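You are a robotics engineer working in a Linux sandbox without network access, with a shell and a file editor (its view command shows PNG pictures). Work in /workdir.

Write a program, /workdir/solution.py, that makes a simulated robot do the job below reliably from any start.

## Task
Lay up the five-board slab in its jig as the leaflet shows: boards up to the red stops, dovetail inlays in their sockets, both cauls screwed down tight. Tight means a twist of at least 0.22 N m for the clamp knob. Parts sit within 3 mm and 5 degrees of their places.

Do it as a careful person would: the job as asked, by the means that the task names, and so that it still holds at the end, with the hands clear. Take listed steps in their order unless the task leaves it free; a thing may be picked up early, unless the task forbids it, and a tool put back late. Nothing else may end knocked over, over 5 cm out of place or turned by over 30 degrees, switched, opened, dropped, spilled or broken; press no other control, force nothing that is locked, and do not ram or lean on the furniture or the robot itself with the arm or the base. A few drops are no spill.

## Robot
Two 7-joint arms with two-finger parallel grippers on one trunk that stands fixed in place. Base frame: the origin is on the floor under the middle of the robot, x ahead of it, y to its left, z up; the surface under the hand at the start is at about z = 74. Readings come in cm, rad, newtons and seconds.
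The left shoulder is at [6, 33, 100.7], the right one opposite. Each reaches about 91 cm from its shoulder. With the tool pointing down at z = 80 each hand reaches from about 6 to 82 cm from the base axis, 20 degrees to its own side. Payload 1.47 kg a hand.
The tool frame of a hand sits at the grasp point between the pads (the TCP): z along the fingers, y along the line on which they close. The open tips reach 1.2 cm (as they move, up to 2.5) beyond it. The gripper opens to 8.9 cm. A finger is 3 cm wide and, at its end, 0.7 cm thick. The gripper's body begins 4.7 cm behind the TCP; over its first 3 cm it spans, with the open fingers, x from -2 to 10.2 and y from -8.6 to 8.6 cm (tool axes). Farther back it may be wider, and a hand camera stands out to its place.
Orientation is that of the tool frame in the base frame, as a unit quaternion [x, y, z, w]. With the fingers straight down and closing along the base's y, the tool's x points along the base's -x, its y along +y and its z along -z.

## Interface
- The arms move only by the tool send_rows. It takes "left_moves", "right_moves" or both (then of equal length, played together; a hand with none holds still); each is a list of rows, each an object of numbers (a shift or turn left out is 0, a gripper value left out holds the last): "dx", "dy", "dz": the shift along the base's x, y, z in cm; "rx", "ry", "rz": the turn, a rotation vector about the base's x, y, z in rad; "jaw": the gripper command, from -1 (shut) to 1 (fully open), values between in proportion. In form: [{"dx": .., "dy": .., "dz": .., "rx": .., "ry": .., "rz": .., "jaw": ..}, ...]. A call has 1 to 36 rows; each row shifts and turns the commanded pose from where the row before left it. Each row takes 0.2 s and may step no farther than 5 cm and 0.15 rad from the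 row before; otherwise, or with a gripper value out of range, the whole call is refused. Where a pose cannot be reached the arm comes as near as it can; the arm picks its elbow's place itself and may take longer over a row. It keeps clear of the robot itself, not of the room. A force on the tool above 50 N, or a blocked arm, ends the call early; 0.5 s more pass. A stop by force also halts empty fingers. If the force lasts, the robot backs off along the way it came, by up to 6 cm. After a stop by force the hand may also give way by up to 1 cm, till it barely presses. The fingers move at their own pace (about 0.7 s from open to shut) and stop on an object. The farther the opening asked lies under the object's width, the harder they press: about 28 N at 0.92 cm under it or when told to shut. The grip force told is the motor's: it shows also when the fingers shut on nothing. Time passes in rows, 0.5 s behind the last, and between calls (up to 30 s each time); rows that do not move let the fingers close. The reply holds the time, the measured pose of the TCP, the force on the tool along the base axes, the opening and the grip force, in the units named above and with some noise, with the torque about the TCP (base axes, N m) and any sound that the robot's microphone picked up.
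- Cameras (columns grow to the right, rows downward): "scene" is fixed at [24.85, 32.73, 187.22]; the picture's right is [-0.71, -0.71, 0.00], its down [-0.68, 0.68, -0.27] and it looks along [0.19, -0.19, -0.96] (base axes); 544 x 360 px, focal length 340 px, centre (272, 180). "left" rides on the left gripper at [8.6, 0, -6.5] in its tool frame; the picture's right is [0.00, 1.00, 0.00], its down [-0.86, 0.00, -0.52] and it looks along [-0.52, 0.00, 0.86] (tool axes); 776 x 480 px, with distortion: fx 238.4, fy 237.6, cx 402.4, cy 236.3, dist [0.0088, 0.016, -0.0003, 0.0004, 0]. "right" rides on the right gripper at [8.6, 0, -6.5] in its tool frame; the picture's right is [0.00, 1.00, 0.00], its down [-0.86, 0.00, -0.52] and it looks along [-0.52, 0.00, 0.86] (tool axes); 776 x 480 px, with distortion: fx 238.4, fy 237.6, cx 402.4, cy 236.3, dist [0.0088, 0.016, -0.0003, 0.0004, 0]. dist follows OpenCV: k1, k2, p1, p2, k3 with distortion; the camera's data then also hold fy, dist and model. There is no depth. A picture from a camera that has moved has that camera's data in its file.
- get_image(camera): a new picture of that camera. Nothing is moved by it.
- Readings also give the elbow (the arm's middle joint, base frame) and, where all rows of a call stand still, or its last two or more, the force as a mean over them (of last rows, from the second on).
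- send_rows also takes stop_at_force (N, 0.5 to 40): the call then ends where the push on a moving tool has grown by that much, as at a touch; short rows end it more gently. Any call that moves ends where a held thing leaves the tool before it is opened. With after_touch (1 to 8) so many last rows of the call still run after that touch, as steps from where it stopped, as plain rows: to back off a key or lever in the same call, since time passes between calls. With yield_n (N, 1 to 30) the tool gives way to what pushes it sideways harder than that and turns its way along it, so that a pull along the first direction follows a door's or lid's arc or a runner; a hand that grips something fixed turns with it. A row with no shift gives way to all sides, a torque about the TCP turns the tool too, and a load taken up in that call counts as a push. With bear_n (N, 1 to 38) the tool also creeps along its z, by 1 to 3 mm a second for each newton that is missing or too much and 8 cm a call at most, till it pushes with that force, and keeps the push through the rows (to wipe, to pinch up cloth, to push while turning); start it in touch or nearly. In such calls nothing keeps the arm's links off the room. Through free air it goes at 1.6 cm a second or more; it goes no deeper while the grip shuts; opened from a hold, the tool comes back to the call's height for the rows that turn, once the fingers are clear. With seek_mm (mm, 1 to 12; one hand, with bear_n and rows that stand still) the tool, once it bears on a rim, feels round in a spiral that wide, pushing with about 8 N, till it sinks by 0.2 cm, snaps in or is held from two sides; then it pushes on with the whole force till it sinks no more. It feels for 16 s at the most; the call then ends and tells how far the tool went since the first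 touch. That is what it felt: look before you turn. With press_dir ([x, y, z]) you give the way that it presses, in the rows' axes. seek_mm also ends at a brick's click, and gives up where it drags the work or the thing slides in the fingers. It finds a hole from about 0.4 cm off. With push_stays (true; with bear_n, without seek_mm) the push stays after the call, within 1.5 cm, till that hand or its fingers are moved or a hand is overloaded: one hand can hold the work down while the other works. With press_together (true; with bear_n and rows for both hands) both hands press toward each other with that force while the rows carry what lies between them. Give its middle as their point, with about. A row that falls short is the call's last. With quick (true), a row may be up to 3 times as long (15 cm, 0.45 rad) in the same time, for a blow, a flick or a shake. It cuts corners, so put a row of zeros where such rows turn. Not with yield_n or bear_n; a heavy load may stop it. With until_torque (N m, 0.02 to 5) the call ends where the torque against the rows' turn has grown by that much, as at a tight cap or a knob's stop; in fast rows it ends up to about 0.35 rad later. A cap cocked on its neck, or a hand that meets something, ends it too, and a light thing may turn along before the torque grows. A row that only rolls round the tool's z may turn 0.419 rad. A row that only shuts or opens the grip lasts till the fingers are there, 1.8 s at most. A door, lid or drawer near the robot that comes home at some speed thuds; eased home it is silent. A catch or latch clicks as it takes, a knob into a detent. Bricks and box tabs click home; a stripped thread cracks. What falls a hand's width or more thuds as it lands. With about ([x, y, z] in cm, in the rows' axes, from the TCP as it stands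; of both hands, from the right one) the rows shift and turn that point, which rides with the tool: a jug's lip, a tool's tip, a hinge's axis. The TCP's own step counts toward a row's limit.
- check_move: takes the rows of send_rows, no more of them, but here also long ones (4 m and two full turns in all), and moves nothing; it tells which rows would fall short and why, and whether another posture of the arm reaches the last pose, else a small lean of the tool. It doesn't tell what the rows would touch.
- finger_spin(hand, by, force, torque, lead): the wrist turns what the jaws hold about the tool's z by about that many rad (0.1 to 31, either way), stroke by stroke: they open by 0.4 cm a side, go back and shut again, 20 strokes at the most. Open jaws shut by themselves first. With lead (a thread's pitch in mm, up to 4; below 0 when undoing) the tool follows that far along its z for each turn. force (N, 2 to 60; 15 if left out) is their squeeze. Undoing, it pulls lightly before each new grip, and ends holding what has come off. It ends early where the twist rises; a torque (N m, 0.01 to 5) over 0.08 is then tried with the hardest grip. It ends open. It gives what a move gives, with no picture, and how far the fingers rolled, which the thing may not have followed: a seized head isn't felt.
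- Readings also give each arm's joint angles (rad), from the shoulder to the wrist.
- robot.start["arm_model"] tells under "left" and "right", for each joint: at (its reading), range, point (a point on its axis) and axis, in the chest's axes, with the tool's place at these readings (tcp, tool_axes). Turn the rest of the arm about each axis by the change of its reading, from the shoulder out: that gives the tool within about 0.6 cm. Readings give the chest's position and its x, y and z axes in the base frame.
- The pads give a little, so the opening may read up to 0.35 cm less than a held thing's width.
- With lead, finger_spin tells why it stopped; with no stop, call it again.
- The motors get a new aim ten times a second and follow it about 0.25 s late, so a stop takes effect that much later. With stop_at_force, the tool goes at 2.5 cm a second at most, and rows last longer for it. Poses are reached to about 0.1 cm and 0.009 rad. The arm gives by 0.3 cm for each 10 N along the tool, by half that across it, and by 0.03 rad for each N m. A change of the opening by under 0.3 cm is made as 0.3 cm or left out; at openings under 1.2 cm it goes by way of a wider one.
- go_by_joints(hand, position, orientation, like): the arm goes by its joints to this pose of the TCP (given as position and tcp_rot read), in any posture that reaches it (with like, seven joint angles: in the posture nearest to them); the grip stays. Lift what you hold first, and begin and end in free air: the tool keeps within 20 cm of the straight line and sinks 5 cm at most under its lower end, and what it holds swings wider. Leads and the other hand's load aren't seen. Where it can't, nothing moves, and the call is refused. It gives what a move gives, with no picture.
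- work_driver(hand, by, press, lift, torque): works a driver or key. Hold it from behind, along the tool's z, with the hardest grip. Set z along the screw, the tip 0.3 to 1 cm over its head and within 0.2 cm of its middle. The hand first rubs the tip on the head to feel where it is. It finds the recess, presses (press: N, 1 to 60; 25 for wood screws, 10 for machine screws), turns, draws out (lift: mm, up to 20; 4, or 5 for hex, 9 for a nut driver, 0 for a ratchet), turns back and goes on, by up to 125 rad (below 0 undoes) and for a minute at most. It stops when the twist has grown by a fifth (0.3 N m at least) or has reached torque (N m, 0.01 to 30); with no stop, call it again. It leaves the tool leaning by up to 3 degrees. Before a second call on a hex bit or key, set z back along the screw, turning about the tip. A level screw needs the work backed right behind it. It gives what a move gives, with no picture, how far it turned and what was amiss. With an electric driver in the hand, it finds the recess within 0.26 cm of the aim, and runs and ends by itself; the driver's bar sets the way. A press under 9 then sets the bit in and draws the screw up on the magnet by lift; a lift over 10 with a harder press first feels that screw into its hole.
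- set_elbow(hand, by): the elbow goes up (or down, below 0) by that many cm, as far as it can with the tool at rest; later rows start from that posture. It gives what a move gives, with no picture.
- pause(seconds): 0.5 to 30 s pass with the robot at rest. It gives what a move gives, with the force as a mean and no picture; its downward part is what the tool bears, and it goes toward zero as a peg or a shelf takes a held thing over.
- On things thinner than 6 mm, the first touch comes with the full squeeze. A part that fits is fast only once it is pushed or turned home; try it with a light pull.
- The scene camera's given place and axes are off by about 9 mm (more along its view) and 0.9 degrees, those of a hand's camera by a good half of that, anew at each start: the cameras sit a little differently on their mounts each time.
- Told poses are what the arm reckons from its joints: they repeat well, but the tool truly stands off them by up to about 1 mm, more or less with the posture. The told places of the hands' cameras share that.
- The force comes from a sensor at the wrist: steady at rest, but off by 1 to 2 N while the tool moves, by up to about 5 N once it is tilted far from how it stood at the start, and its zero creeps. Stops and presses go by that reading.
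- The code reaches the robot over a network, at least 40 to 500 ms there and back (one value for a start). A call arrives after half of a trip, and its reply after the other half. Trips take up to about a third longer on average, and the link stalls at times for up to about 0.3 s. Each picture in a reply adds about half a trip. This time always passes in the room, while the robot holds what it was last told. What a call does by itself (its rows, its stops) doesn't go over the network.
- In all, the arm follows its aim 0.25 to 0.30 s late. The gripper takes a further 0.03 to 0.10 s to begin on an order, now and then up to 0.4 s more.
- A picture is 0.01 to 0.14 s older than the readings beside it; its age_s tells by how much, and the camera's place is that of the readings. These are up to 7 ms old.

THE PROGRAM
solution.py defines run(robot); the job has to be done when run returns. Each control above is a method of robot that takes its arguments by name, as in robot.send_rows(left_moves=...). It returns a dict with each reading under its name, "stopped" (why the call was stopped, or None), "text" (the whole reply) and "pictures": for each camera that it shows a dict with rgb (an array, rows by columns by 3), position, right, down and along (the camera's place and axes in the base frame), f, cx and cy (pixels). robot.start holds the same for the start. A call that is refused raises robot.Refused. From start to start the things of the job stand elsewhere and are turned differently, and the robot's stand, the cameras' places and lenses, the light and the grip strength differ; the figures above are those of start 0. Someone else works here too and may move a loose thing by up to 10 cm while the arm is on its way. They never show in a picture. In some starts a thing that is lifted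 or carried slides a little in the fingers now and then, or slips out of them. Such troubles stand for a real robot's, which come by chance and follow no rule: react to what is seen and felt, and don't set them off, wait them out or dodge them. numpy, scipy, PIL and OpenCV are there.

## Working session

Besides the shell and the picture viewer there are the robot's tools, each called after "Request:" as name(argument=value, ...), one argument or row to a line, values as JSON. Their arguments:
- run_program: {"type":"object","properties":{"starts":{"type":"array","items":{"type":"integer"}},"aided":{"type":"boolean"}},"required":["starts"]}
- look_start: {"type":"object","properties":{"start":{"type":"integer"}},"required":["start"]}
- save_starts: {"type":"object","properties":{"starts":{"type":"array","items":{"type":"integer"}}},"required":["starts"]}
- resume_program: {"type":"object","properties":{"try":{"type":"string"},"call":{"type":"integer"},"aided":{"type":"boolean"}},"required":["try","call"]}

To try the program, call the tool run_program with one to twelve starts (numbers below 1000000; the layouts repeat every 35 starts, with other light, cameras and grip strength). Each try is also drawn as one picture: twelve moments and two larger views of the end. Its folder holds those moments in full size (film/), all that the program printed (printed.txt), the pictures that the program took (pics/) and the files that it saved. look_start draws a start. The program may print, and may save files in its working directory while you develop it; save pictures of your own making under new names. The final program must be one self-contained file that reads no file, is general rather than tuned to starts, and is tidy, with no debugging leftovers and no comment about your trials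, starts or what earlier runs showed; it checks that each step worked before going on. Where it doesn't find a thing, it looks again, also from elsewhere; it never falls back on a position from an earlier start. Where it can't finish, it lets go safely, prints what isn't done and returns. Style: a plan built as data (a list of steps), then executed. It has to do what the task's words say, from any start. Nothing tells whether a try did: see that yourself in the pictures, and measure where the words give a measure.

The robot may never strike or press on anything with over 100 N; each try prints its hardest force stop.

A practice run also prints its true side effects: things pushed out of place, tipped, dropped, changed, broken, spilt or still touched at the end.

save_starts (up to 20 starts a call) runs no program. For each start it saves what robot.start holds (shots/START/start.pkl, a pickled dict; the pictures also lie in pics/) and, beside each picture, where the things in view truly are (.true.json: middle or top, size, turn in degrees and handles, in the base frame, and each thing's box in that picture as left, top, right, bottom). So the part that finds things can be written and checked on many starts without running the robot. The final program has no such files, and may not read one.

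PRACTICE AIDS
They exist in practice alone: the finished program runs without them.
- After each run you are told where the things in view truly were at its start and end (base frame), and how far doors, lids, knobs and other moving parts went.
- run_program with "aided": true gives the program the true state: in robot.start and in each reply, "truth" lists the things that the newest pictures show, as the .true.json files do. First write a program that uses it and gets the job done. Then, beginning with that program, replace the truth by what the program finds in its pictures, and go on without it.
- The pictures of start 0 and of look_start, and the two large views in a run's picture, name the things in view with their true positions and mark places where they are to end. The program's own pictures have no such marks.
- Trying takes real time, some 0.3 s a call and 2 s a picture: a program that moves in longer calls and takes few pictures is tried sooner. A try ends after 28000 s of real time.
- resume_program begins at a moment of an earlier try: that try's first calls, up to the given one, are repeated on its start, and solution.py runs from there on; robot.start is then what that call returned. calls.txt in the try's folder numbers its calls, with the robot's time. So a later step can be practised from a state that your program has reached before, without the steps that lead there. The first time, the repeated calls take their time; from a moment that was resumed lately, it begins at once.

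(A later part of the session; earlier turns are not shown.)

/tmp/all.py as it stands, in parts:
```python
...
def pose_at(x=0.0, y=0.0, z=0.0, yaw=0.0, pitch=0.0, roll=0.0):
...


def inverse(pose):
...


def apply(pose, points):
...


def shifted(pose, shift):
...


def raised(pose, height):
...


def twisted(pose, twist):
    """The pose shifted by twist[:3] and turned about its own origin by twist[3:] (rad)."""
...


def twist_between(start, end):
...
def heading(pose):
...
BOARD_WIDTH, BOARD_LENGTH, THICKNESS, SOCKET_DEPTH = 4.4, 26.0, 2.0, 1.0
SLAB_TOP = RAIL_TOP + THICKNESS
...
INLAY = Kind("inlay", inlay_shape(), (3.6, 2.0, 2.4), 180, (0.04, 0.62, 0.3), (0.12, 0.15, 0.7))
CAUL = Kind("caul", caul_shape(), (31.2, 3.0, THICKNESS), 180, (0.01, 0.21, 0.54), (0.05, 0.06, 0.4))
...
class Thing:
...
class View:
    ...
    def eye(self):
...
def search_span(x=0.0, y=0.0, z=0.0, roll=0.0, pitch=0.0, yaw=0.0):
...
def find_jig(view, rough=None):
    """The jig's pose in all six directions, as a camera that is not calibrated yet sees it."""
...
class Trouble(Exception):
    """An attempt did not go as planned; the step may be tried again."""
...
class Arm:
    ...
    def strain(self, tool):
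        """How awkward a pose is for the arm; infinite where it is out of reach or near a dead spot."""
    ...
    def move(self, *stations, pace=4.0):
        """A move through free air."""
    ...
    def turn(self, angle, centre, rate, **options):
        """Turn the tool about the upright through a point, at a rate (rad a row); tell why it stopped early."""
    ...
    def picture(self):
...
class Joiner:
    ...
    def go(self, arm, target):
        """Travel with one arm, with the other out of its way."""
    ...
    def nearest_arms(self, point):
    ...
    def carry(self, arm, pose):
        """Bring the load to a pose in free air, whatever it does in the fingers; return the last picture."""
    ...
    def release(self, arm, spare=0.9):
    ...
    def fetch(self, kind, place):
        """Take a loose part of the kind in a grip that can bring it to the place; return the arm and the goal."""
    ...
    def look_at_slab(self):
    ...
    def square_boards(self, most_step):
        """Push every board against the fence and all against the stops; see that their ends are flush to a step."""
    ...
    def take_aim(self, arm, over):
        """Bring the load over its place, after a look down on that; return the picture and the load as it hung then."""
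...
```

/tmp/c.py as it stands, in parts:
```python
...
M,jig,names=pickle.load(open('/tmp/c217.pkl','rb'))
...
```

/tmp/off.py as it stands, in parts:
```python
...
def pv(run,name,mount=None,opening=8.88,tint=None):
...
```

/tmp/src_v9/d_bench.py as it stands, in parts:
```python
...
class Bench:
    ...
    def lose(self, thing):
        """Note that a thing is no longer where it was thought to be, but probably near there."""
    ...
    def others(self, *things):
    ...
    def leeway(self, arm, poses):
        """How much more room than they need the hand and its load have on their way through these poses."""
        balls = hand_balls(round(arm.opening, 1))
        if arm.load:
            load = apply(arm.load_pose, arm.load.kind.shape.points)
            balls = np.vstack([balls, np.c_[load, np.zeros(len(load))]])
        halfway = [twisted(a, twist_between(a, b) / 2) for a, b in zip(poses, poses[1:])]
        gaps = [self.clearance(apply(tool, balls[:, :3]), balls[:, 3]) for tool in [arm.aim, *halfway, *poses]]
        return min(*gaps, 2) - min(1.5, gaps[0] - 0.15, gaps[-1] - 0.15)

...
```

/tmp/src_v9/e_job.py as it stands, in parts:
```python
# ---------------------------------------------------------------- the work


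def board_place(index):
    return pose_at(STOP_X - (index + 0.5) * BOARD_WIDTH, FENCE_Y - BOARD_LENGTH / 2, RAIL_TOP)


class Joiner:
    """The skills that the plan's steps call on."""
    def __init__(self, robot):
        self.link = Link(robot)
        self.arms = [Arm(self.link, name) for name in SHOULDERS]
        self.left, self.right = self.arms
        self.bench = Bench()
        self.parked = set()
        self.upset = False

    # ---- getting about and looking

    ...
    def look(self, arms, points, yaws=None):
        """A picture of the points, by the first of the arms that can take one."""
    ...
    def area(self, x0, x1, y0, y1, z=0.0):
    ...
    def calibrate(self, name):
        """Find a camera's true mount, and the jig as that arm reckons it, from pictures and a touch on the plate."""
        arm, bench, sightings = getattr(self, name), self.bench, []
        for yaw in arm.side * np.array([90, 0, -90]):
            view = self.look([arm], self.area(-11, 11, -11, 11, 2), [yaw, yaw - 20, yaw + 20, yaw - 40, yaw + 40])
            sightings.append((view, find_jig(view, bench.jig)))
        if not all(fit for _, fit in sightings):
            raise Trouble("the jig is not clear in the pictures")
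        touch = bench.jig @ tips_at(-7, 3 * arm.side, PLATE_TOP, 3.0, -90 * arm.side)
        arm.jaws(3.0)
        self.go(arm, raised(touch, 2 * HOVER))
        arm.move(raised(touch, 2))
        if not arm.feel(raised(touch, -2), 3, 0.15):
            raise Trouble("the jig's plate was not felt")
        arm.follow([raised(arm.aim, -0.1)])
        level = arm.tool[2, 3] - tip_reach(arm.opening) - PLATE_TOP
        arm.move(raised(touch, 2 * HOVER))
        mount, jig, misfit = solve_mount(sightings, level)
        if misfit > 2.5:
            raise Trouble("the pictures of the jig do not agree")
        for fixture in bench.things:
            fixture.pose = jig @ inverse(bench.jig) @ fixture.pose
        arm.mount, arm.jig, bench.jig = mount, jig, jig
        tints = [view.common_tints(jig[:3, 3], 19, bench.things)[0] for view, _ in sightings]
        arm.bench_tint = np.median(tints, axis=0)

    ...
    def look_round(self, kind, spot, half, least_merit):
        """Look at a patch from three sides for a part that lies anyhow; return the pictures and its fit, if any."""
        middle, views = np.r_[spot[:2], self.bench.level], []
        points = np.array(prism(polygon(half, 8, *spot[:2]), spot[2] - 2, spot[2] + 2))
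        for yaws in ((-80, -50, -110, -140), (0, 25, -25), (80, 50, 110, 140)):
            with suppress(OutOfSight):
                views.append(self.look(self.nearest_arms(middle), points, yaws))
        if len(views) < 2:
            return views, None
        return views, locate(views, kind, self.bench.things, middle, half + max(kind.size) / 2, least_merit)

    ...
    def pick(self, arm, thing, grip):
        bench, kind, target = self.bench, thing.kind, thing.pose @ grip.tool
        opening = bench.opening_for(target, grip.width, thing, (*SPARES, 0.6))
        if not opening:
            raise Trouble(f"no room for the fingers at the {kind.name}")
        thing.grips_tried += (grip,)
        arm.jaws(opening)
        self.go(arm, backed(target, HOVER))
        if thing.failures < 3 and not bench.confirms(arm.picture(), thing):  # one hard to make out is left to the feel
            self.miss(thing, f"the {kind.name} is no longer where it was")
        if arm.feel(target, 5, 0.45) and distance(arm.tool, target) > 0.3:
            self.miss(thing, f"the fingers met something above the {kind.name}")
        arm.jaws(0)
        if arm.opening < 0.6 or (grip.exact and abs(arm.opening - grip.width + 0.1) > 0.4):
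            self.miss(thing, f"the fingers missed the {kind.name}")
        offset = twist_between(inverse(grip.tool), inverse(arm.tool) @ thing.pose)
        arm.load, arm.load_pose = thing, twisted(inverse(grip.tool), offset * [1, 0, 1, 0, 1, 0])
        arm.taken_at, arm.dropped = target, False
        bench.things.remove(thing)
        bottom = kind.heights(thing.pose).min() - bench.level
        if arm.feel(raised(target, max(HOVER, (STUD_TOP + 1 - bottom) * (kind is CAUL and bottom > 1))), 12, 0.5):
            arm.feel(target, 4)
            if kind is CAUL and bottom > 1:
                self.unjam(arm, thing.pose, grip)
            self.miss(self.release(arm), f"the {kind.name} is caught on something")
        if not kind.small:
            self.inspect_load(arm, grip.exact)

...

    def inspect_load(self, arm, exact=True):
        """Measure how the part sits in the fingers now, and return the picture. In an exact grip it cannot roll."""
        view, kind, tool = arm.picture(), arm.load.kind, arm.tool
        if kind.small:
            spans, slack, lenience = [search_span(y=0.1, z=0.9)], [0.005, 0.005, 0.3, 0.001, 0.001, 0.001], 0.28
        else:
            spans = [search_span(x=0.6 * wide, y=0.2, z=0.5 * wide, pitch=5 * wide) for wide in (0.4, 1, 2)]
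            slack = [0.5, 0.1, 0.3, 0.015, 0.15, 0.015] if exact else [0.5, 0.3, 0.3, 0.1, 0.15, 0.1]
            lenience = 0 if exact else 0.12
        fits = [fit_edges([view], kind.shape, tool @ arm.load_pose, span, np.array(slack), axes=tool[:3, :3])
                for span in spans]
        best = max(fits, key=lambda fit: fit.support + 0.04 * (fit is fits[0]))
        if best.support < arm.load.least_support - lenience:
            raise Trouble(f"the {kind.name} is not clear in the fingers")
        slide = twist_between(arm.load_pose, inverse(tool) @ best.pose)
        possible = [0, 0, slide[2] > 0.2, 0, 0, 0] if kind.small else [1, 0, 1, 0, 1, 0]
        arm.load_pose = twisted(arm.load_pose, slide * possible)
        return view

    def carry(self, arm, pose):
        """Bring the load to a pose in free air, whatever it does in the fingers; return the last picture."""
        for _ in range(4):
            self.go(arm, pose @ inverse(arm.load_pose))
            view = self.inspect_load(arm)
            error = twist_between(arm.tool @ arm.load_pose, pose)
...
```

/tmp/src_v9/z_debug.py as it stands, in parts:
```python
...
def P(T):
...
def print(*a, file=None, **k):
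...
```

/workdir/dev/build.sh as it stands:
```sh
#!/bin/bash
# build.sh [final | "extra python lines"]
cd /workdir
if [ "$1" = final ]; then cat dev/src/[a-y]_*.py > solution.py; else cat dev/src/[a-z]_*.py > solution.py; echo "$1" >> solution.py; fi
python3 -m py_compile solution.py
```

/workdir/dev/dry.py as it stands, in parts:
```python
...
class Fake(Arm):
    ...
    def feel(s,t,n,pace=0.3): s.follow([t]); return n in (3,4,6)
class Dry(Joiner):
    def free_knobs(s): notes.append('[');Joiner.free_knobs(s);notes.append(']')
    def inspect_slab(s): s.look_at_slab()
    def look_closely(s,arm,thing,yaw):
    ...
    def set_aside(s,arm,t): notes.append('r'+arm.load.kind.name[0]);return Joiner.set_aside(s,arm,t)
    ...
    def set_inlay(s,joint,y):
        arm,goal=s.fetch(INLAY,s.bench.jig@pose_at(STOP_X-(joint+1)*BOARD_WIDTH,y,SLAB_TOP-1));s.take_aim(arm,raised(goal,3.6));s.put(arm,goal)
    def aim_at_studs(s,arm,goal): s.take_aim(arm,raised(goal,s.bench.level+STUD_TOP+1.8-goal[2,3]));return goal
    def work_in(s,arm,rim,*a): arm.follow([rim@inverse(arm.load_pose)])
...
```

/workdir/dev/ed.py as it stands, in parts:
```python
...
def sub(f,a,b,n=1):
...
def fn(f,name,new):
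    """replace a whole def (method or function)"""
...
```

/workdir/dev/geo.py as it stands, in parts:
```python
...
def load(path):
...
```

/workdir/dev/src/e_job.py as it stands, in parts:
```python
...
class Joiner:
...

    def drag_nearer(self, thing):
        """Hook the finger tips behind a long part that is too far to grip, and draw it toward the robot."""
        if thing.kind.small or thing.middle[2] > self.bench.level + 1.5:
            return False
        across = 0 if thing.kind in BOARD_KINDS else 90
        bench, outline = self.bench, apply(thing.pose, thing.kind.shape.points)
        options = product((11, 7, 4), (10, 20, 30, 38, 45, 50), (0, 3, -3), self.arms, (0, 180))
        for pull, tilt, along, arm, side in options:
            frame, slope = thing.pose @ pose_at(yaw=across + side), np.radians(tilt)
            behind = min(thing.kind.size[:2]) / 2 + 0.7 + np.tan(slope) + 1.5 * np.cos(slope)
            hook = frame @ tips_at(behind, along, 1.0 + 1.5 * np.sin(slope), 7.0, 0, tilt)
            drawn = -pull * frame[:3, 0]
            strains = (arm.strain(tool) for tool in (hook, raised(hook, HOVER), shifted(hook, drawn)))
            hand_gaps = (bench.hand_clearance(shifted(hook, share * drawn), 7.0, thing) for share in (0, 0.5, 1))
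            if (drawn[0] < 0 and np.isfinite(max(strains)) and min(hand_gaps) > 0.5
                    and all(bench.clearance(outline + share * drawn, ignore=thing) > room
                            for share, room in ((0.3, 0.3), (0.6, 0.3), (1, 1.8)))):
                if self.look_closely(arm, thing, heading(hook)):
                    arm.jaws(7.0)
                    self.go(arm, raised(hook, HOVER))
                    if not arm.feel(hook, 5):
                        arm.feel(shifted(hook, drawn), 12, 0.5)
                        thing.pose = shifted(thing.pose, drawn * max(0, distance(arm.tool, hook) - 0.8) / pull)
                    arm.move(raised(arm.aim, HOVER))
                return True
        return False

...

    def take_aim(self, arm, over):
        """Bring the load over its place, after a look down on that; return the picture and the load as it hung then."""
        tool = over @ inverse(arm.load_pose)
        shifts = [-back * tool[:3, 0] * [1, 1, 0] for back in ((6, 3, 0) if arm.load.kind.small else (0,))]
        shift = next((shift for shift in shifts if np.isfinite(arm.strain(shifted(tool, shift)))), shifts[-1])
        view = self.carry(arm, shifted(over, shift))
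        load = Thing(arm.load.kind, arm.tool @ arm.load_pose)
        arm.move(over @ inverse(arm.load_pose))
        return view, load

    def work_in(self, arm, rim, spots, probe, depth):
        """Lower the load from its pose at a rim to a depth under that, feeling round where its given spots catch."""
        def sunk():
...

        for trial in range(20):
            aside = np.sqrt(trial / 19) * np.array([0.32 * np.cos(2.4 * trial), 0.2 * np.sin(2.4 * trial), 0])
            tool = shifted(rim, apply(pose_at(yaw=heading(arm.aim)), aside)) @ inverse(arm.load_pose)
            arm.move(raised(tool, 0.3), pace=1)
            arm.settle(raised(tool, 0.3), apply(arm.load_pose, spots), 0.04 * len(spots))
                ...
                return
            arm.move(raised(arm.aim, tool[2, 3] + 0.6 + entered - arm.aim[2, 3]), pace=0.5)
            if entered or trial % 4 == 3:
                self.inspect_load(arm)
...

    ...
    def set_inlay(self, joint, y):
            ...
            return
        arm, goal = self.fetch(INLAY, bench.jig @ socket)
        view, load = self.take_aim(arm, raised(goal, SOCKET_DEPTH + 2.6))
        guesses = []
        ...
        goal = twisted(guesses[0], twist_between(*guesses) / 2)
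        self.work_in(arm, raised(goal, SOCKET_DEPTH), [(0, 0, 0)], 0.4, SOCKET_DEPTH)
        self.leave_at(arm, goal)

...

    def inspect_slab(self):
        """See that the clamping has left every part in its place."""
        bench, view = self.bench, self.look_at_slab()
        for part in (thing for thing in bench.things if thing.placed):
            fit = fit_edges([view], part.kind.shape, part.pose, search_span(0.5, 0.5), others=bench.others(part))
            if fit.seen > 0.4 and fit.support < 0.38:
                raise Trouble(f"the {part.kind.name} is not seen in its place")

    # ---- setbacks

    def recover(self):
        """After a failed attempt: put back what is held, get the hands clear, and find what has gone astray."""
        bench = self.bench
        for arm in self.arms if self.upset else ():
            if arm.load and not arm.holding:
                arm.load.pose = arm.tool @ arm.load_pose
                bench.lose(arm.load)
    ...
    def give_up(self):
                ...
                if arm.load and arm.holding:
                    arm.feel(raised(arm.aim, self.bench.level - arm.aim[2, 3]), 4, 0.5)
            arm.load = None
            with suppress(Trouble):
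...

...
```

```bash
cd /workdir; cat dev/ed.py; cat > /tmp/p.py <<'E'
exec(open('/workdir/dev/ed.py').read())
sub('e','''        for yaw in arm.side * np.array([90, 0, -90]):
            view = self.look([arm], self.area(-11, 11, -11, 11, 2), [yaw, yaw - 20, yaw + 20, yaw - 40, yaw + 40])
            sightings.append((view, find_jig(view, bench.jig)))
        if not all(fit for _, fit in sightings):
''','''        for yaw, x, y in CALIBRATION_VIEWS:
            yaws = [arm.side * yaw + turn for turn in (0, -20, 20, -40, 40)]
            with suppress(OutOfSight):
                view = self.look([arm], self.area(x - 11, x + 11, y - 11, y + 11, 2), yaws)
                sightings.append((view, find_jig(view, bench.jig)))
        sightings = [(view, fit) for view, fit in sightings if fit]
        if len(sightings) < 5:
''')
sub('e','''# ---------------------------------------------------------------- the work

''','''# ---------------------------------------------------------------- the work

# The hand's yaw and the spot of the jig that it looks at: turning shows the mount's shift, shifting shows its turn.
CALIBRATION_VIEWS = ((90, 9, 0), (90, 0, 0), (90, -13, 0), (0, 0, 13), (0, 0, 0), (0, 0, -13),
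                     (-90, -13, 0), (-90, 9, 0), (-90, 0, 0))
THREE_SIDES = ((-80, -50, -110, -140), (0, 25, -25), (80, 50, 110, 140))  # the hand's yaws, in order of preference

''')
sub('e','''        for yaws in ((-80, -50, -110, -140), (0, 25, -25), (80, 50, 110, 140)):
''','''        for yaws in THREE_SIDES:
''')
sub('e','''        self.upset = False

    # ---- getting''','''        self.upset = self.snagged = False

    # ---- getting''')
fn('e','inspect_load','''    def inspect_load(self, arm, exact=True):
        """Measure how the part sits in the fingers now, and return the picture. In an exact grip it cannot roll."""
        def fit_near(pitch, span):
            guess = tool @ pose_at(pitch=pitch) @ arm.load_pose
            return fit_edges([view], kind.shape, guess, span, np.array(slack), axes=tool[:3, :3])

        view, kind, tool = arm.picture(), arm.load.kind, arm.tool
        if kind.small:
            spans, slack, lenience = [search_span(y=0.1, z=0.9)], [0.005, 0.005, 0.3, 0.001, 0.001, 0.001], 0.28
        else:
            spans = [search_span(x=0.6 * wide, y=0.2, z=0.5 * wide, pitch=5 * wide) for wide in (0.4, 1, 2)]
            slack = [0.5, 0.1, 0.3, 0.015, 0.15, 0.015] if exact else [0.5, 0.3, 0.3, 0.1, 0.15, 0.1]
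            lenience = 0 if exact else 0.12
        fits = [fit_near(0, span) for span in spans]
        if kind is CAUL and max(fit.support for fit in fits) < 0.85:  # it swivels easily between the pads
            fits += [fit_near(pitch, spans[0]) for pitch in np.arange(-15, 16, 1.5)]
        best = max(fits, key=lambda fit: fit.support + 0.04 * (fit is fits[0]))
        if best.support < arm.load.least_support - lenience:
            raise Trouble(f"the {kind.name} is not clear in the fingers")
        slide = twist_between(arm.load_pose, inverse(tool) @ best.pose)
        possible = [0, 0, slide[2] > 0.2, 0, 0, 0] if kind.small else [1, 0, 1, 0, 1, 0]
        arm.load_pose = twisted(arm.load_pose, slide * possible)
        return view
''')
E
python3 /tmp/p.py; diff <(cat /tmp/src_v9/e_job.py) dev/src/e_job.py | grep -c '^[<>]'
cat > /tmp/c5.py <<'E'
exec(open('/tmp/c.py').read().split("for n in R:")[0])
j=Joiner(_R())
class A: pass
a=A();a.load=Thing(CAUL,np.eye(4));a.load_pose=lp0
_f=fit_edges;sup=[]
def fit_edges(*x,**k):
    r=_f(*x,**k);sup.append(r.support);return r
for n in R:
    v=pv(run,n,M['right'],2.9); a.tool=v.tool;a.picture=lambda:v
    if abs(v.tool[1,3]+1)>1: a.load_pose=lp0;continue
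    sup.clear();t=time.time()
    try: j.inspect_load(a)
    except Trouble as e: print(e)
    print(n,len(sup),'%.2f'%max(sup),sum(s>max(sup)-.04 for s in sup),P(a.load_pose),apply(a.tool@a.load_pose,[(-14,0,0),(14,0,0)])[:,2]-82.2,'%.1fs'%(time.time()-t))
E
OMP_NUM_THREADS=1 python3 /tmp/c5.py
```

```text
import re
def sub(f,a,b,n=1):
    p='/workdir/dev/src/'+{'a':'a_shapes','b':'b_vision','c':'c_arm','d':'d_bench','e':'e_job','z':'z_debug'}.get(f,f)+'.py';s=open(p).read()
    assert s.count(a)>=1 and (n==0 or s.count(a)==n),(s.count(a),a); open(p,'w').write(s.replace(a,b))
def fn(f,name,new):
    """replace a whole def (method or function)"""
    p='/workdir/dev/src/'+{'a':'a_shapes','b':'b_vision','c':'c_arm','d':'d_bench','e':'e_job','z':'z_debug'}.get(f,f)+'.py';L=open(p).read().split('\n')
    idx=[i for i,l in enumerate(L) if re.match(r'\s*def '+name+r'\(',l)];assert len(idx)==1,(name,idx);i=idx[0]
    ind=len(L[i])-len(L[i].lstrip());j=i+1
    while j<len(L) and (not L[j].strip() or len(L[j])-len(L[j].lstrip())>ind): j+=1
    k=j
    while not L[k-1].strip(): k-=1
    L[i:k if new.strip() else j]=new.strip('\n').split('\n') if new.strip() else [];open(p,'w').write('\n'.join(L))
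29
(-5.70 -0.00 2.74|0.0 0.0 0.0)
563_right 3 0.96 2 (-5.78 -0.00 2.66|0.0 -0.9 0.0) [0.23 0.13] 0.2s
568_right 3 0.95 3 (-5.78 -0.00 2.63|0.0 -1.1 0.0) [0.22 0.15] 0.1s
572_right 3 0.95 3 (-5.78 -0.00 2.63|0.0 -1.2 0.0) [0.64 0.61] 0.1s
576_right 3 0.95 3 (-5.78 -0.00 2.61|0.0 -1.3 0.0) [0.24 0.15] 0.1s
581_right 3 0.96 3 (-5.79 -0.00 2.60|0.0 -1.3 0.0) [0.24 0.14] 0.1s
586_right 3 0.93 3 (-5.75 -0.00 2.88|0.0 1.9 0.0) [-1.83  0.17] 0.1s
593_right 3 0.94 3 (-5.74 -0.00 2.89|0.0 2.0 0.0) [0.22 0.14] 0.1s
596_right 3 0.94 3 (-5.74 -0.00 2.89|0.0 2.0 0.0) [0.54 0.53] 0.1s
600_right 3 0.94 3 (-5.74 -0.00 2.91|0.0 2.2 0.0) [0.24 0.13] 0.1s
605_right 24 0.81 1 (-5.68 -0.00 3.20|0.0 5.7 0.0) [-1.1   0.13] 0.4s
615_right 24 0.62 2 (-5.84 -0.00 2.52|0.0 3.5 0.0) [1.42 0.16] 0.6s
651_right 3 0.95 3 (-5.71 -0.00 2.71|0.0 -0.0 0.0) [1.76 1.73] 0.1s
656_right 3 0.94 3 (-5.70 -0.00 2.77|0.0 0.8 0.0) [-0.4   0.16] 0.1s
661_right 3 0.95 3 (-5.69 -0.00 2.85|0.0 1.7 0.0) [-0.63  0.15] 0.1s
667_right 3 0.94 1 (-5.68 -0.00 2.93|0.0 2.7 0.0) [-0.35  0.17] 0.1s
672_right 3 0.93 2 (-5.67 -0.00 2.98|0.0 3.4 0.0) [-0.36  0.13] 0.1s
675_right 3 0.94 1 (-5.67 -0.00 3.00|0.0 3.5 0.0) [0.21 0.62] 0.1s
680_right 24 0.69 3 (-5.61 -0.00 3.24|0.0 6.8 0.0) [-1.75  0.15] 0.4s
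694_right 24 0.79 1 (-5.60 -0.00 3.26|0.0 7.8 0.0) [-0.82  0.34] 0.5s
703_right 3 0.96 1 (-5.59 -0.00 3.38|0.0 7.8 0.0) [-0.83  0.16] 0.1s
713_right 24 0.73 3 (-5.58 -0.00 3.27|0.0 10.2 0.0) [-1.15  0.71] 0.5s
the caul is not clear in the fingers
716_right 24 0.57 2 (-5.58 -0.00 3.27|0.0 10.2 0.0) [-0.83  1.28] 0.6s
```

```bash
cd /workdir; cat > /tmp/c6.py <<'E'
exec(open('/tmp/c.py').read().split("for n in R:")[0])
slack=np.array([0.5, 0.1, 0.3, 0.015, 0.15, 0.015])
for n in ('605_right','615_right','680_right','694_right','713_right','716_right'):
    v=pv(run,n,M['right'],2.9);tool=v.tool;row=[]
    for step,span,piv,polish in ((1.5,search_span(.24,.2,.2,pitch=2),0,2),(1,search_span(.3,0,.3),2,0),(1,search_span(.3,0,.3),2,2),(1,search_span(.4,.15,.4),2,2),(2,search_span(.4,0,.4,pitch=1),2,2)):
        t=time.time()
        fits=[fit_edges([v],CAUL.shape,tool@pose_at(z=piv,pitch=p)@pose_at(z=-piv)@lp0,span,slack,axes=tool[:3,:3]) for p in np.arange(-18,18.1,step)]
        for _ in range(polish): fits.append(fit_edges([v],CAUL.shape,max(fits,key=lambda f:f.support).pose,None,slack,axes=tool[:3,:3]))
        b=max(fits,key=lambda f:f.support);l=inverse(tool)@b.pose
        row.append('%.2f n%d p%.1f %.1fs'%(b.support,sum(f.support>b.support-.04 for f in fits),np.degrees(twist_between(lp0,l)[4]),time.time()-t))
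    print(n,' | '.join(row),P(l))
E
OMP_NUM_THREADS=1 python3 /tmp/c6.py
```

```text
(-5.70 -0.00 2.74|0.0 0.0 0.0)
605_right 0.75 n2 p4.3 0.5s | 0.65 n2 p5.3 0.4s | 0.96 n1 p6.0 0.4s | 0.96 n2 p6.0 0.8s | 0.96 n3 p6.0 0.5s (-5.67 -0.04 3.25|0.6 6.0 0.0)
615_right 0.59 n2 p7.2 0.5s | 0.70 n1 p7.1 0.5s | 0.96 n1 p6.9 0.4s | 0.59 n4 p7.2 0.7s | 0.68 n2 p5.9 0.4s (-5.62 -0.14 3.60|0.8 5.9 -0.1)
680_right 0.90 n2 p7.3 0.4s | 0.90 n1 p7.3 0.4s | 0.90 n3 p7.3 0.4s | 0.90 n2 p7.3 0.7s | 0.90 n2 p7.3 0.4s (-5.59 -0.04 3.33|0.5 7.3 0.1)
694_right 0.79 n3 p7.2 0.4s | 0.94 n1 p7.5 0.4s | 0.94 n3 p7.5 0.5s | 0.76 n2 p8.3 0.7s | 0.78 n3 p8.0 0.3s (-5.61 -0.07 3.22|0.4 8.0 0.0)
713_right 0.71 n3 p10.0 0.4s | 0.94 n1 p9.1 0.4s | 0.94 n3 p9.1 0.4s | 0.74 n3 p10.2 0.6s | 0.94 n2 p9.1 0.3s (-5.57 -0.06 3.53|0.8 9.1 -0.1)
716_right 0.68 n1 p10.4 0.3s | 0.85 n1 p10.0 0.3s | 0.95 n2 p10.0 0.4s | 0.84 n1 p10.2 0.7s | 0.94 n2 p10.0 0.4s (-5.55 -0.06 3.62|0.8 10.0 0.1)
```

```bash
cd /workdir; cat > /tmp/p.py <<'E'
exec(open('/workdir/dev/ed.py').read())
fn('e','inspect_load','''    def inspect_load(self, arm, exact=True):
        """Measure how the part sits in the fingers now, and return the picture. In an exact grip it cannot roll."""
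        def fit_near(guess, span):
            return fit_edges([view], kind.shape, guess, span, np.array(slack), axes=tool[:3, :3])

        def merit(fit):
            return fit.support + 0.04 * (fit is fits[0])

        view, kind, tool = arm.picture(), arm.load.kind, arm.tool
        if kind.small:
            spans, slack, lenience = [search_span(y=0.1, z=0.9)], [0.005, 0.005, 0.3, 0.001, 0.001, 0.001], 0.28
        else:
            spans = [search_span(x=0.6 * wide, y=0.2, z=0.5 * wide, pitch=5 * wide) for wide in (0.4, 1, 2)]
            slack = [0.5, 0.1, 0.3, 0.015, 0.15, 0.015] if exact else [0.5, 0.3, 0.3, 0.1, 0.15, 0.1]
            lenience = 0 if exact else 0.12
        fits = [fit_near(tool @ arm.load_pose, span) for span in spans]
        if kind is CAUL and max(fits, key=merit).support < 0.85:  # it swivels easily between the pads
            swivels = [pose_at(z=2, pitch=pitch) @ pose_at(z=-2) for pitch in range(-18, 19)]
            fits += [fit_near(tool @ swivel @ arm.load_pose, search_span(x=0.3, z=0.3)) for swivel in swivels]
            for _ in range(2):
                fits += [fit_near(fit.pose, None) for fit in sorted(fits, key=merit)[-3:]]
        best = max(fits, key=merit)
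        if best.support < arm.load.least_support - lenience:
            raise Trouble(f"the {kind.name} is not clear in the fingers")
        slide = twist_between(arm.load_pose, inverse(tool) @ best.pose)
        possible = [0, 0, slide[2] > 0.2, 0, 0, 0] if kind.small else [1, 0, 1, 0, 1, 0]
        arm.load_pose = twisted(arm.load_pose, slide * possible)
        return view
''')
fn('e','take_aim','''    def take_aim(self, arm, over):
        """Bring the load over its place, after a look past it at that; return the picture and the load as it hung."""
        tool = over @ inverse(arm.load_pose)
        away = -6 * tool[:3, 0] if arm.load.kind.small else 0.85 * (over - self.bench.jig)[:3, 3]
        shifts = [share * away * [1, 1, 0] for share in (1, 0.5, 0)]
        shift = next((shift for shift in shifts if np.isfinite(arm.strain(shifted(tool, shift)))), shifts[-1])
        view = self.carry(arm, shifted(over, shift))
        load = Thing(arm.load.kind, arm.tool @ arm.load_pose)
        arm.move(over @ inverse(arm.load_pose))
        return view, load
''')
sub('e','''            tool = shifted(rim, apply(pose_at(yaw=heading(arm.aim)), aside)) @ inverse(arm.load_pose)
''','''            start = shifted(rim, apply(pose_at(yaw=heading(arm.aim)), aside))
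            tool = start @ inverse(arm.load_pose)
''')
sub('e','''            arm.move(raised(arm.aim, tool[2, 3] + 0.6 + entered - arm.aim[2, 3]), pace=0.5)
''','''            arm.move(raised(start, 0.6 + entered) @ inverse(arm.load_pose), pace=0.5)
''')
sub('e','''        arm, goal = self.fetch(INLAY, bench.jig @ socket)
''','''        if self.snagged:  # a socket takes its inlay only while its halves are flush
            self.snagged = False
            self.square_boards(0.25)
        arm, goal = self.fetch(INLAY, bench.jig @ socket)
''')
sub('e','''        self.work_in(arm, raised(goal, SOCKET_DEPTH), [(0, 0, 0)], 0.4, SOCKET_DEPTH)
''','''        self.snagged = True
        self.work_in(arm, raised(goal, SOCKET_DEPTH), [(0, 0, 0)], 0.4, SOCKET_DEPTH)
        self.snagged = False
''')
fn('e','look_at_slab','''    def look_at_slab(self, yaws=None):
        points = self.area(-10, 12, -13, 14, SLAB_TOP)
        return self.look(self.nearest_arms(points.mean(axis=0)), points, yaws)
''')
fn('e','inspect_slab','''    def inspect_slab(self):
        """See that the clamping has left every part in its place; what is in doubt is looked at from other sides."""
        def is_in_doubt(part):
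            fit = fit_edges([view], part.kind.shape, part.pose, search_span(0.5, 0.5, yaw=1), others=bench.others(part))
            return fit.seen > 0.4 and fit.support < (0.3 if part.kind is CAUL else 0.38)  # knobs hide a caul's ends

        bench = self.bench
        parts = [thing for thing in bench.things if thing.placed]
        for yaws in (None, *THREE_SIDES):
            with suppress(OutOfSight):
                view = self.look_at_slab(yaws)
                parts = list(filter(is_in_doubt, parts))
            if not parts:
                return
        raise Trouble(f"the {parts[0].kind.name} is not seen in its place")
''')
sub('e','''            if arm.load:
                bench.lose(self.set_aside(arm, arm.taken_at))
''','''            if arm.load:
                back, arm.taken_at = arm.taken_at, None  # the way back is tried once only
                bench.lose(self.put_down(arm) if back is None else self.set_aside(arm, back))
''')
sub('e','''    def drag_nearer(self''','''    def put_down(self, arm):
        """Lower the load by feel right where it is, and let go."""
        arm.feel(raised(arm.aim, self.bench.level - arm.aim[2, 3]), 4, 0.5)
        return self.release(arm, 1.3)

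    def drag_nearer(self''')
sub('e','''                    arm.feel(raised(arm.aim, self.bench.level - arm.aim[2, 3]), 4, 0.5)
            arm.load = None''','''                    self.put_down(arm)
            arm.load = None''')
E
python3 /tmp/p.py; OMP_NUM_THREADS=1 python3 /tmp/c5.py | tail -14; sed -n 245,290p dev/src/d_bench.py; cat dev/dry.py | head -70
```

```text
600_right 3 0.94 3 (-5.74 -0.00 2.91|0.0 2.2 0.0) [0.24 0.13] 0.0s
605_right 46 0.96 5 (-5.67 -0.00 3.25|0.0 6.0 0.0) [-1.21  0.15] 0.6s
615_right 46 0.96 2 (-5.65 -0.00 3.35|0.0 6.9 0.0) [-0.24  0.13] 0.6s
651_right 3 0.95 3 (-5.71 -0.00 2.71|0.0 -0.0 0.0) [1.76 1.73] 0.0s
656_right 3 0.94 3 (-5.70 -0.00 2.77|0.0 0.8 0.0) [-0.4   0.16] 0.0s
661_right 3 0.95 3 (-5.69 -0.00 2.85|0.0 1.7 0.0) [-0.63  0.15] 0.0s
667_right 3 0.94 1 (-5.68 -0.00 2.93|0.0 2.7 0.0) [-0.35  0.17] 0.1s
672_right 3 0.93 2 (-5.67 -0.00 2.98|0.0 3.4 0.0) [-0.36  0.13] 0.1s
675_right 3 0.94 1 (-5.67 -0.00 3.00|0.0 3.5 0.0) [0.21 0.62] 0.1s
680_right 46 0.90 6 (-5.59 -0.00 3.33|0.0 7.3 0.0) [-1.94  0.17] 0.5s
694_right 3 0.94 1 (-5.59 -0.00 3.35|0.0 7.5 0.0) [-0.82  0.16] 0.1s
703_right 46 0.96 5 (-5.59 -0.00 3.38|0.0 7.8 0.0) [-0.83  0.17] 0.6s
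713_right 46 0.94 4 (-5.57 -0.00 3.53|0.0 9.1 0.0) [-1.15  0.19] 1.0s
716_right 46 0.95 5 (-5.55 -0.00 3.62|0.0 10.0 0.0) [-1.15  0.89] 0.6s
            ends = sorted((end for end in ends if np.isfinite(end[0])), key=lambda end: end[0])
            opening = self.opening_for(pose @ grip.tool, grip.width, thing) if ends else None
            for extra, goal in ends if opening else ():
                if self.opening_for(goal @ grip.tool, grip.width, thing, (0.8,)):
                    total = cost + extra + (grip.width + 2.0 - opening)
                    best = min(best or (np.inf,), (total, arm, grip, goal), key=lambda option: option[0])
                    break
        return best

    def stroke_for(self, arms, knob):
        """The (arm, grip, angle) for long clockwise strokes at a knob on its stud, with the most upright hand."""
        for (tilt, angle), arm, yaw in product(STROKES, arms, range(0, 360, 45)):
            grip = small_grip(0.5, KNOB_WIDTH, yaw, tilt, 0, True)
            tools = [knob.pose @ pose_at(yaw=-turn) @ grip.tool for turn in range(0, angle + 1, 15)]
            if all(np.isfinite(arm.effort(tool)) and self.hand_clearance(tool, KNOB_WIDTH + 1.2, knob) > 0.15
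                   for tool in tools):
                return arm, grip, angle
        raise Trouble("the knob cannot be reached for turning")

    def slides(self, arms, thing):
        """The shifts, the best first, that leave a part free for a grip, or at least nearer if it is out of reach."""
        outline = apply(thing.pose, thing.kind.shape.points)
        outline = outline[outline[:, 2] > thing.middle[2] - 0.5]
        least, slides = min(0, self.clearance(outline, ignore=thing)) - 0.15, []
        too_far = not self.holds(arms, thing, thing.pose, False)
        for way, direction in product((1.5, 3, 5, 8, 12), range(0, 360, 45 if thing.kind.small else 90)):
            shift = way * pose_at(yaw=heading(thing.pose) + direction)[:3, 0]
            on_bench = apply(inverse(self.jig), thing.middle + shift)[0] > -STUD_X or shift[0] > -0.3
            gaps = (self.clearance(outline + share * shift, ignore=thing) for share in (0.25, 0.5, 0.75, 1))
            if on_bench and all(gap > least for gap in gaps):
                holds = islice(self.roomy_holds(arms, thing, shifted(thing.pose, shift), (2.0,)), 1)
                slides += [(cost + way / 4, shift) for cost, _, _ in holds]
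                gain = distance(thing.pose, HANDY_SPOT) - distance(shifted(thing.pose, shift), HANDY_SPOT)
                slides += [(100 - gain, shift)] if too_far and gain > 0.6 * way else []
        return [shift for _, shift in sorted(slides, key=lambda slide: slide[0])]

    def slide_for(self, arms, thing):
        """The (arm, tool, shift) for sliding a part with the finger tips pressed on it, or None.

        A long part is pressed ahead of its middle to go lengthwise, and as near its middle as can be to go crosswise.
        """
        kind, shifts = thing.kind, self.slides(arms, thing)
        frame = pose_at(*thing.middle, heading(thing.pose) + 90 * np.argmax(kind.size[:2]))
        top = np.ptp(kind.heights(kind.levelled(thing.pose))) / 2
        for aside, shift in product((0,) if kind.small else (0, 5, -5, 11, -11), shifts):
            lengthwise = 0 if kind.small else round(shift @ frame[:3, 0] / np.linalg.norm(shift))
# plan-level dry run on all layouts: no vision, kinematic moves only.  dry.py seed move_prob [layouts]
exec(open('/workdir/dev/lv.py').read())
JG={n:xy for ns,xy in [((0,1),(45,10)),((2,),(60,0)),((3,17,23,30),(60,5)),((9,12,18),(60,10)),((13,20,27,29,34),(60,15)),((24,),(60,-5)),((4,26),(40,-5)),((8,),(40,15)),((5,),(55,15)),((6,19,33),(55,5)),((14,28),(55,10)),((10,11,15,22,25),(55,0)),((7,),(50,10)),((16,),(50,5)),((21,31,32),(50,0))] for n in ns};rng=np.random.default_rng(int(sys.argv[1]));MOVE=float(sys.argv[2])
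notes=[]
class Fake(Arm):
    def __init__(s,link,name):
        s._t=None;s._o=8.88;Arm.__init__(s,link,name);s._t=s.aim
    @property
    def tool(s): return Arm.tool.fget(s) if s._t is None else s._t.copy()
    opening=property(lambda s:s._o); contortion=0
    def reading(s,w):
        if w=='joint angles': return [0]*6+[s.side*np.radians(s.posture(s.tool)[2])]
        return Arm.reading(s,w)
    def follow(s,poses,**o):
        for p in poses:
            e=apply(p,[(0,0,0),(0,0,-TOOL_LENGTH)])[:,:2]
            if np.linalg.norm(e-s.shoulder[:2]*[1,-1],axis=1).min()<20 or e[:,0].min()<12: notes.append('crowd');break
            if s.posture(p)[0]<12: notes.append('near%.0f'%s.posture(p)[0]);break
        if o.get('stop_at_force')==6 and len(poses)>25: notes.append('narrow')
        s._t=s.aim=poses[-1]
    def send(s,*a,**k): pass
    def jaws(s,o): s._o=min(o,8.88)
    def picture(s): return None
    def feel(s,t,n,pace=0.3): s.follow([t]); return n in (3,4,6)
class Dry(Joiner):
    def free_knobs(s): notes.append('[');Joiner.free_knobs(s);notes.append(']')
    def inspect_slab(s): s.look_at_slab()
    def look_closely(s,arm,thing,yaw):
        s.look([arm], apply(thing.pose, thing.kind.shape.corners), [yaw + turn for turn in (0, 30, -30, 60, -60, 90, -90, 180)])
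        if not getattr(thing,'moved',0) and rng.random()<MOVE:
            thing.moved=1
            for _ in range(50):
                a=rng.uniform(0,6.3);p=twisted(thing.pose,np.r_[rng.uniform(3,9)*np.array([np.cos(a),np.sin(a)]),0,0,0,rng.uniform(-.1,.1)])
                pts=apply(p,thing.kind.shape.points)
                if s.bench.clearance(pts[pts[:,2]>s.bench.level+.5]*[1,1,0]+[0,0,s.bench.level+.6],ignore=thing)>0.5 and apply(inverse(s.bench.jig),pts)[:,0].min()>-21:
                    thing.pose=p;s.last=f'{thing.kind.name} {P(p)}';return False
        thing.moved=1
        return True
    def pick(s,arm,thing,grip):
        t=thing.pose@grip.tool;arm.jaws(s.bench.opening_for(t,grip.width,thing,(*SPARES,.6)));s.go(arm,backed(t,HOVER));arm._o=grip.width
        arm.load,arm.load_pose=thing,inverse(grip.tool);s.bench.things.remove(thing);arm.follow([raised(t,HOVER)])
    def inspect_load(s,arm): pass
    def find_lost(s):
        s.bench.things+=s.bench.lost;s.bench.lost=[]
    def measure_boards(s,boards):
        p=s.area(-10,12,-13,14,SLAB_TOP);s.look(s.nearest_arms(p.mean(axis=0)),p);return np.zeros((len(boards),2))
    def set_aside(s,arm,t): notes.append('r'+arm.load.kind.name[0]);return Joiner.set_aside(s,arm,t)
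    def drag_nearer(s,t): r=Joiner.drag_nearer(s,t);notes.extend(['drag']*r);return r
    def slide_clear(s,t): r=Joiner.slide_clear(s,t);notes.extend(['slide']*r);return r
    def put(s,arm,goal):
        arm.follow([goal@inverse(arm.load_pose)]);t=s.release(arm);t.pose=goal;t.placed=True;return t
    def set_inlay(s,joint,y):
        arm,goal=s.fetch(INLAY,s.bench.jig@pose_at(STOP_X-(joint+1)*BOARD_WIDTH,y,SLAB_TOP-1));s.take_aim(arm,raised(goal,3.6));s.put(arm,goal)
    def aim_at_studs(s,arm,goal): s.take_aim(arm,raised(goal,s.bench.level+STUD_TOP+1.8-goal[2,3]));return goal
    def work_in(s,arm,rim,*a): arm.follow([rim@inverse(arm.load_pose)])
    def leave_at(s,arm,goal): s.put(arm,goal)
    def turn_knob(s,knob,most,rate,q):
        arm,grip,stroke=s.bench.stroke_for(s.nearest_arms(knob.pose[:3,3]),knob);s.go(arm,raised(knob.pose@grip.tool,HOVER));arm.jaws(4.5)
        if most>100 and (stroke<180 or slant(grip.tool)<179): notes.append(f'k{180-slant(grip.tool):.0f}/{stroke}')
        knob.pose[2,3]=s.bench.level+CAUL_TOP;return True
for n in map(int,sys.argv[3:]) if sys.argv[3:] else range(35):
    j=Dry(_R(n));j.arms=[Fake(j.link,k) for k in SHOULDERS];j.left,j.right=j.arms;b=j.bench;j.last=''
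    g=JG[n];b.jig=pose_at(g[0]+.5+rng.normal(0,.1),g[1]+rng.normal(0,.1),74.03,rng.normal(0,.2))
    b.things=[Thing(JIG,b.jig),Thing(LEAFLET,b.jig@pose_at(rng.uniform(24,28),rng.uniform(-5,12),0,rng.uniform(-3,3)))]
    for t in truth(n):
        K=next(k for k in STOCK if k.name.split()[0] in t['name']);b.things.append(Thing(K,pose_at(*t['centre'][:2],74.03,t['yaw']+90)))
    while any(b.things[1].kind.shape.gap(b.things[1].pose,apply(raised(t.pose,.1),t.kind.shape.points)).min()<1 for t in b.things[2:]): b.things[1].pose=b.jig@pose_at(rng.uniform(24,29),rng.uniform(-12,14),0,rng.uniform(-3,3))
    while b.missing(KNOB):
        p=b.jig@pose_at(rng.uniform(-18,26),rng.uniform(-52,-16),0,rng.uniform(0,45))
        if os.environ.get('NEAR'): p=b.jig@pose_at(rng.uniform(-20,23),rng.uniform(-22,16),0,rng.uniform(0,45))
```

```bash
cd /workdir; export OMP_NUM_THREADS=1; (timeout 550 python3 dev/dry.py 1 0 0 2 4 5 8 9 13 > /tmp/dry1.txt 2>&1 & timeout 550 python3 dev/dry.py 2 0 15 18 24 26 27 34 7 > /tmp/dry2.txt 2>&1; wait); cut -c1-170 /tmp/dry1.txt /tmp/dry2.txt; dev/build.sh ""; awk 'length>120' dev/src/[a-y]_*.py
```

```text
0 ok [ ] 6s
2 ok drag ri [ ] rk k16/135 k16/135 12s
4 ok ri [ ] 9s
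5 ok ri ri ri ri [ ] slide 17s
8 ok ri ri [ ] k16/135 11s
9 ok rp ri ri ri ri [ ] k24/45 15s
13 ok rp ri ri ri ri ri [ ] k30/90 14s
15 ok ri ri [ rk ] slide 11s
18 ok rp ri ri ri [ ] k24/45 14s
24 ok ri ri [ rk ] k24/90 k16/135 13s
26 ok [ ] 9s
27 ok ri ri ri ri [ ] slide k30/90 14s
34 ok drag rp ri ri ri ri ri [ rk ] slide k30/90 18s
7 ok [ ] 8s
```

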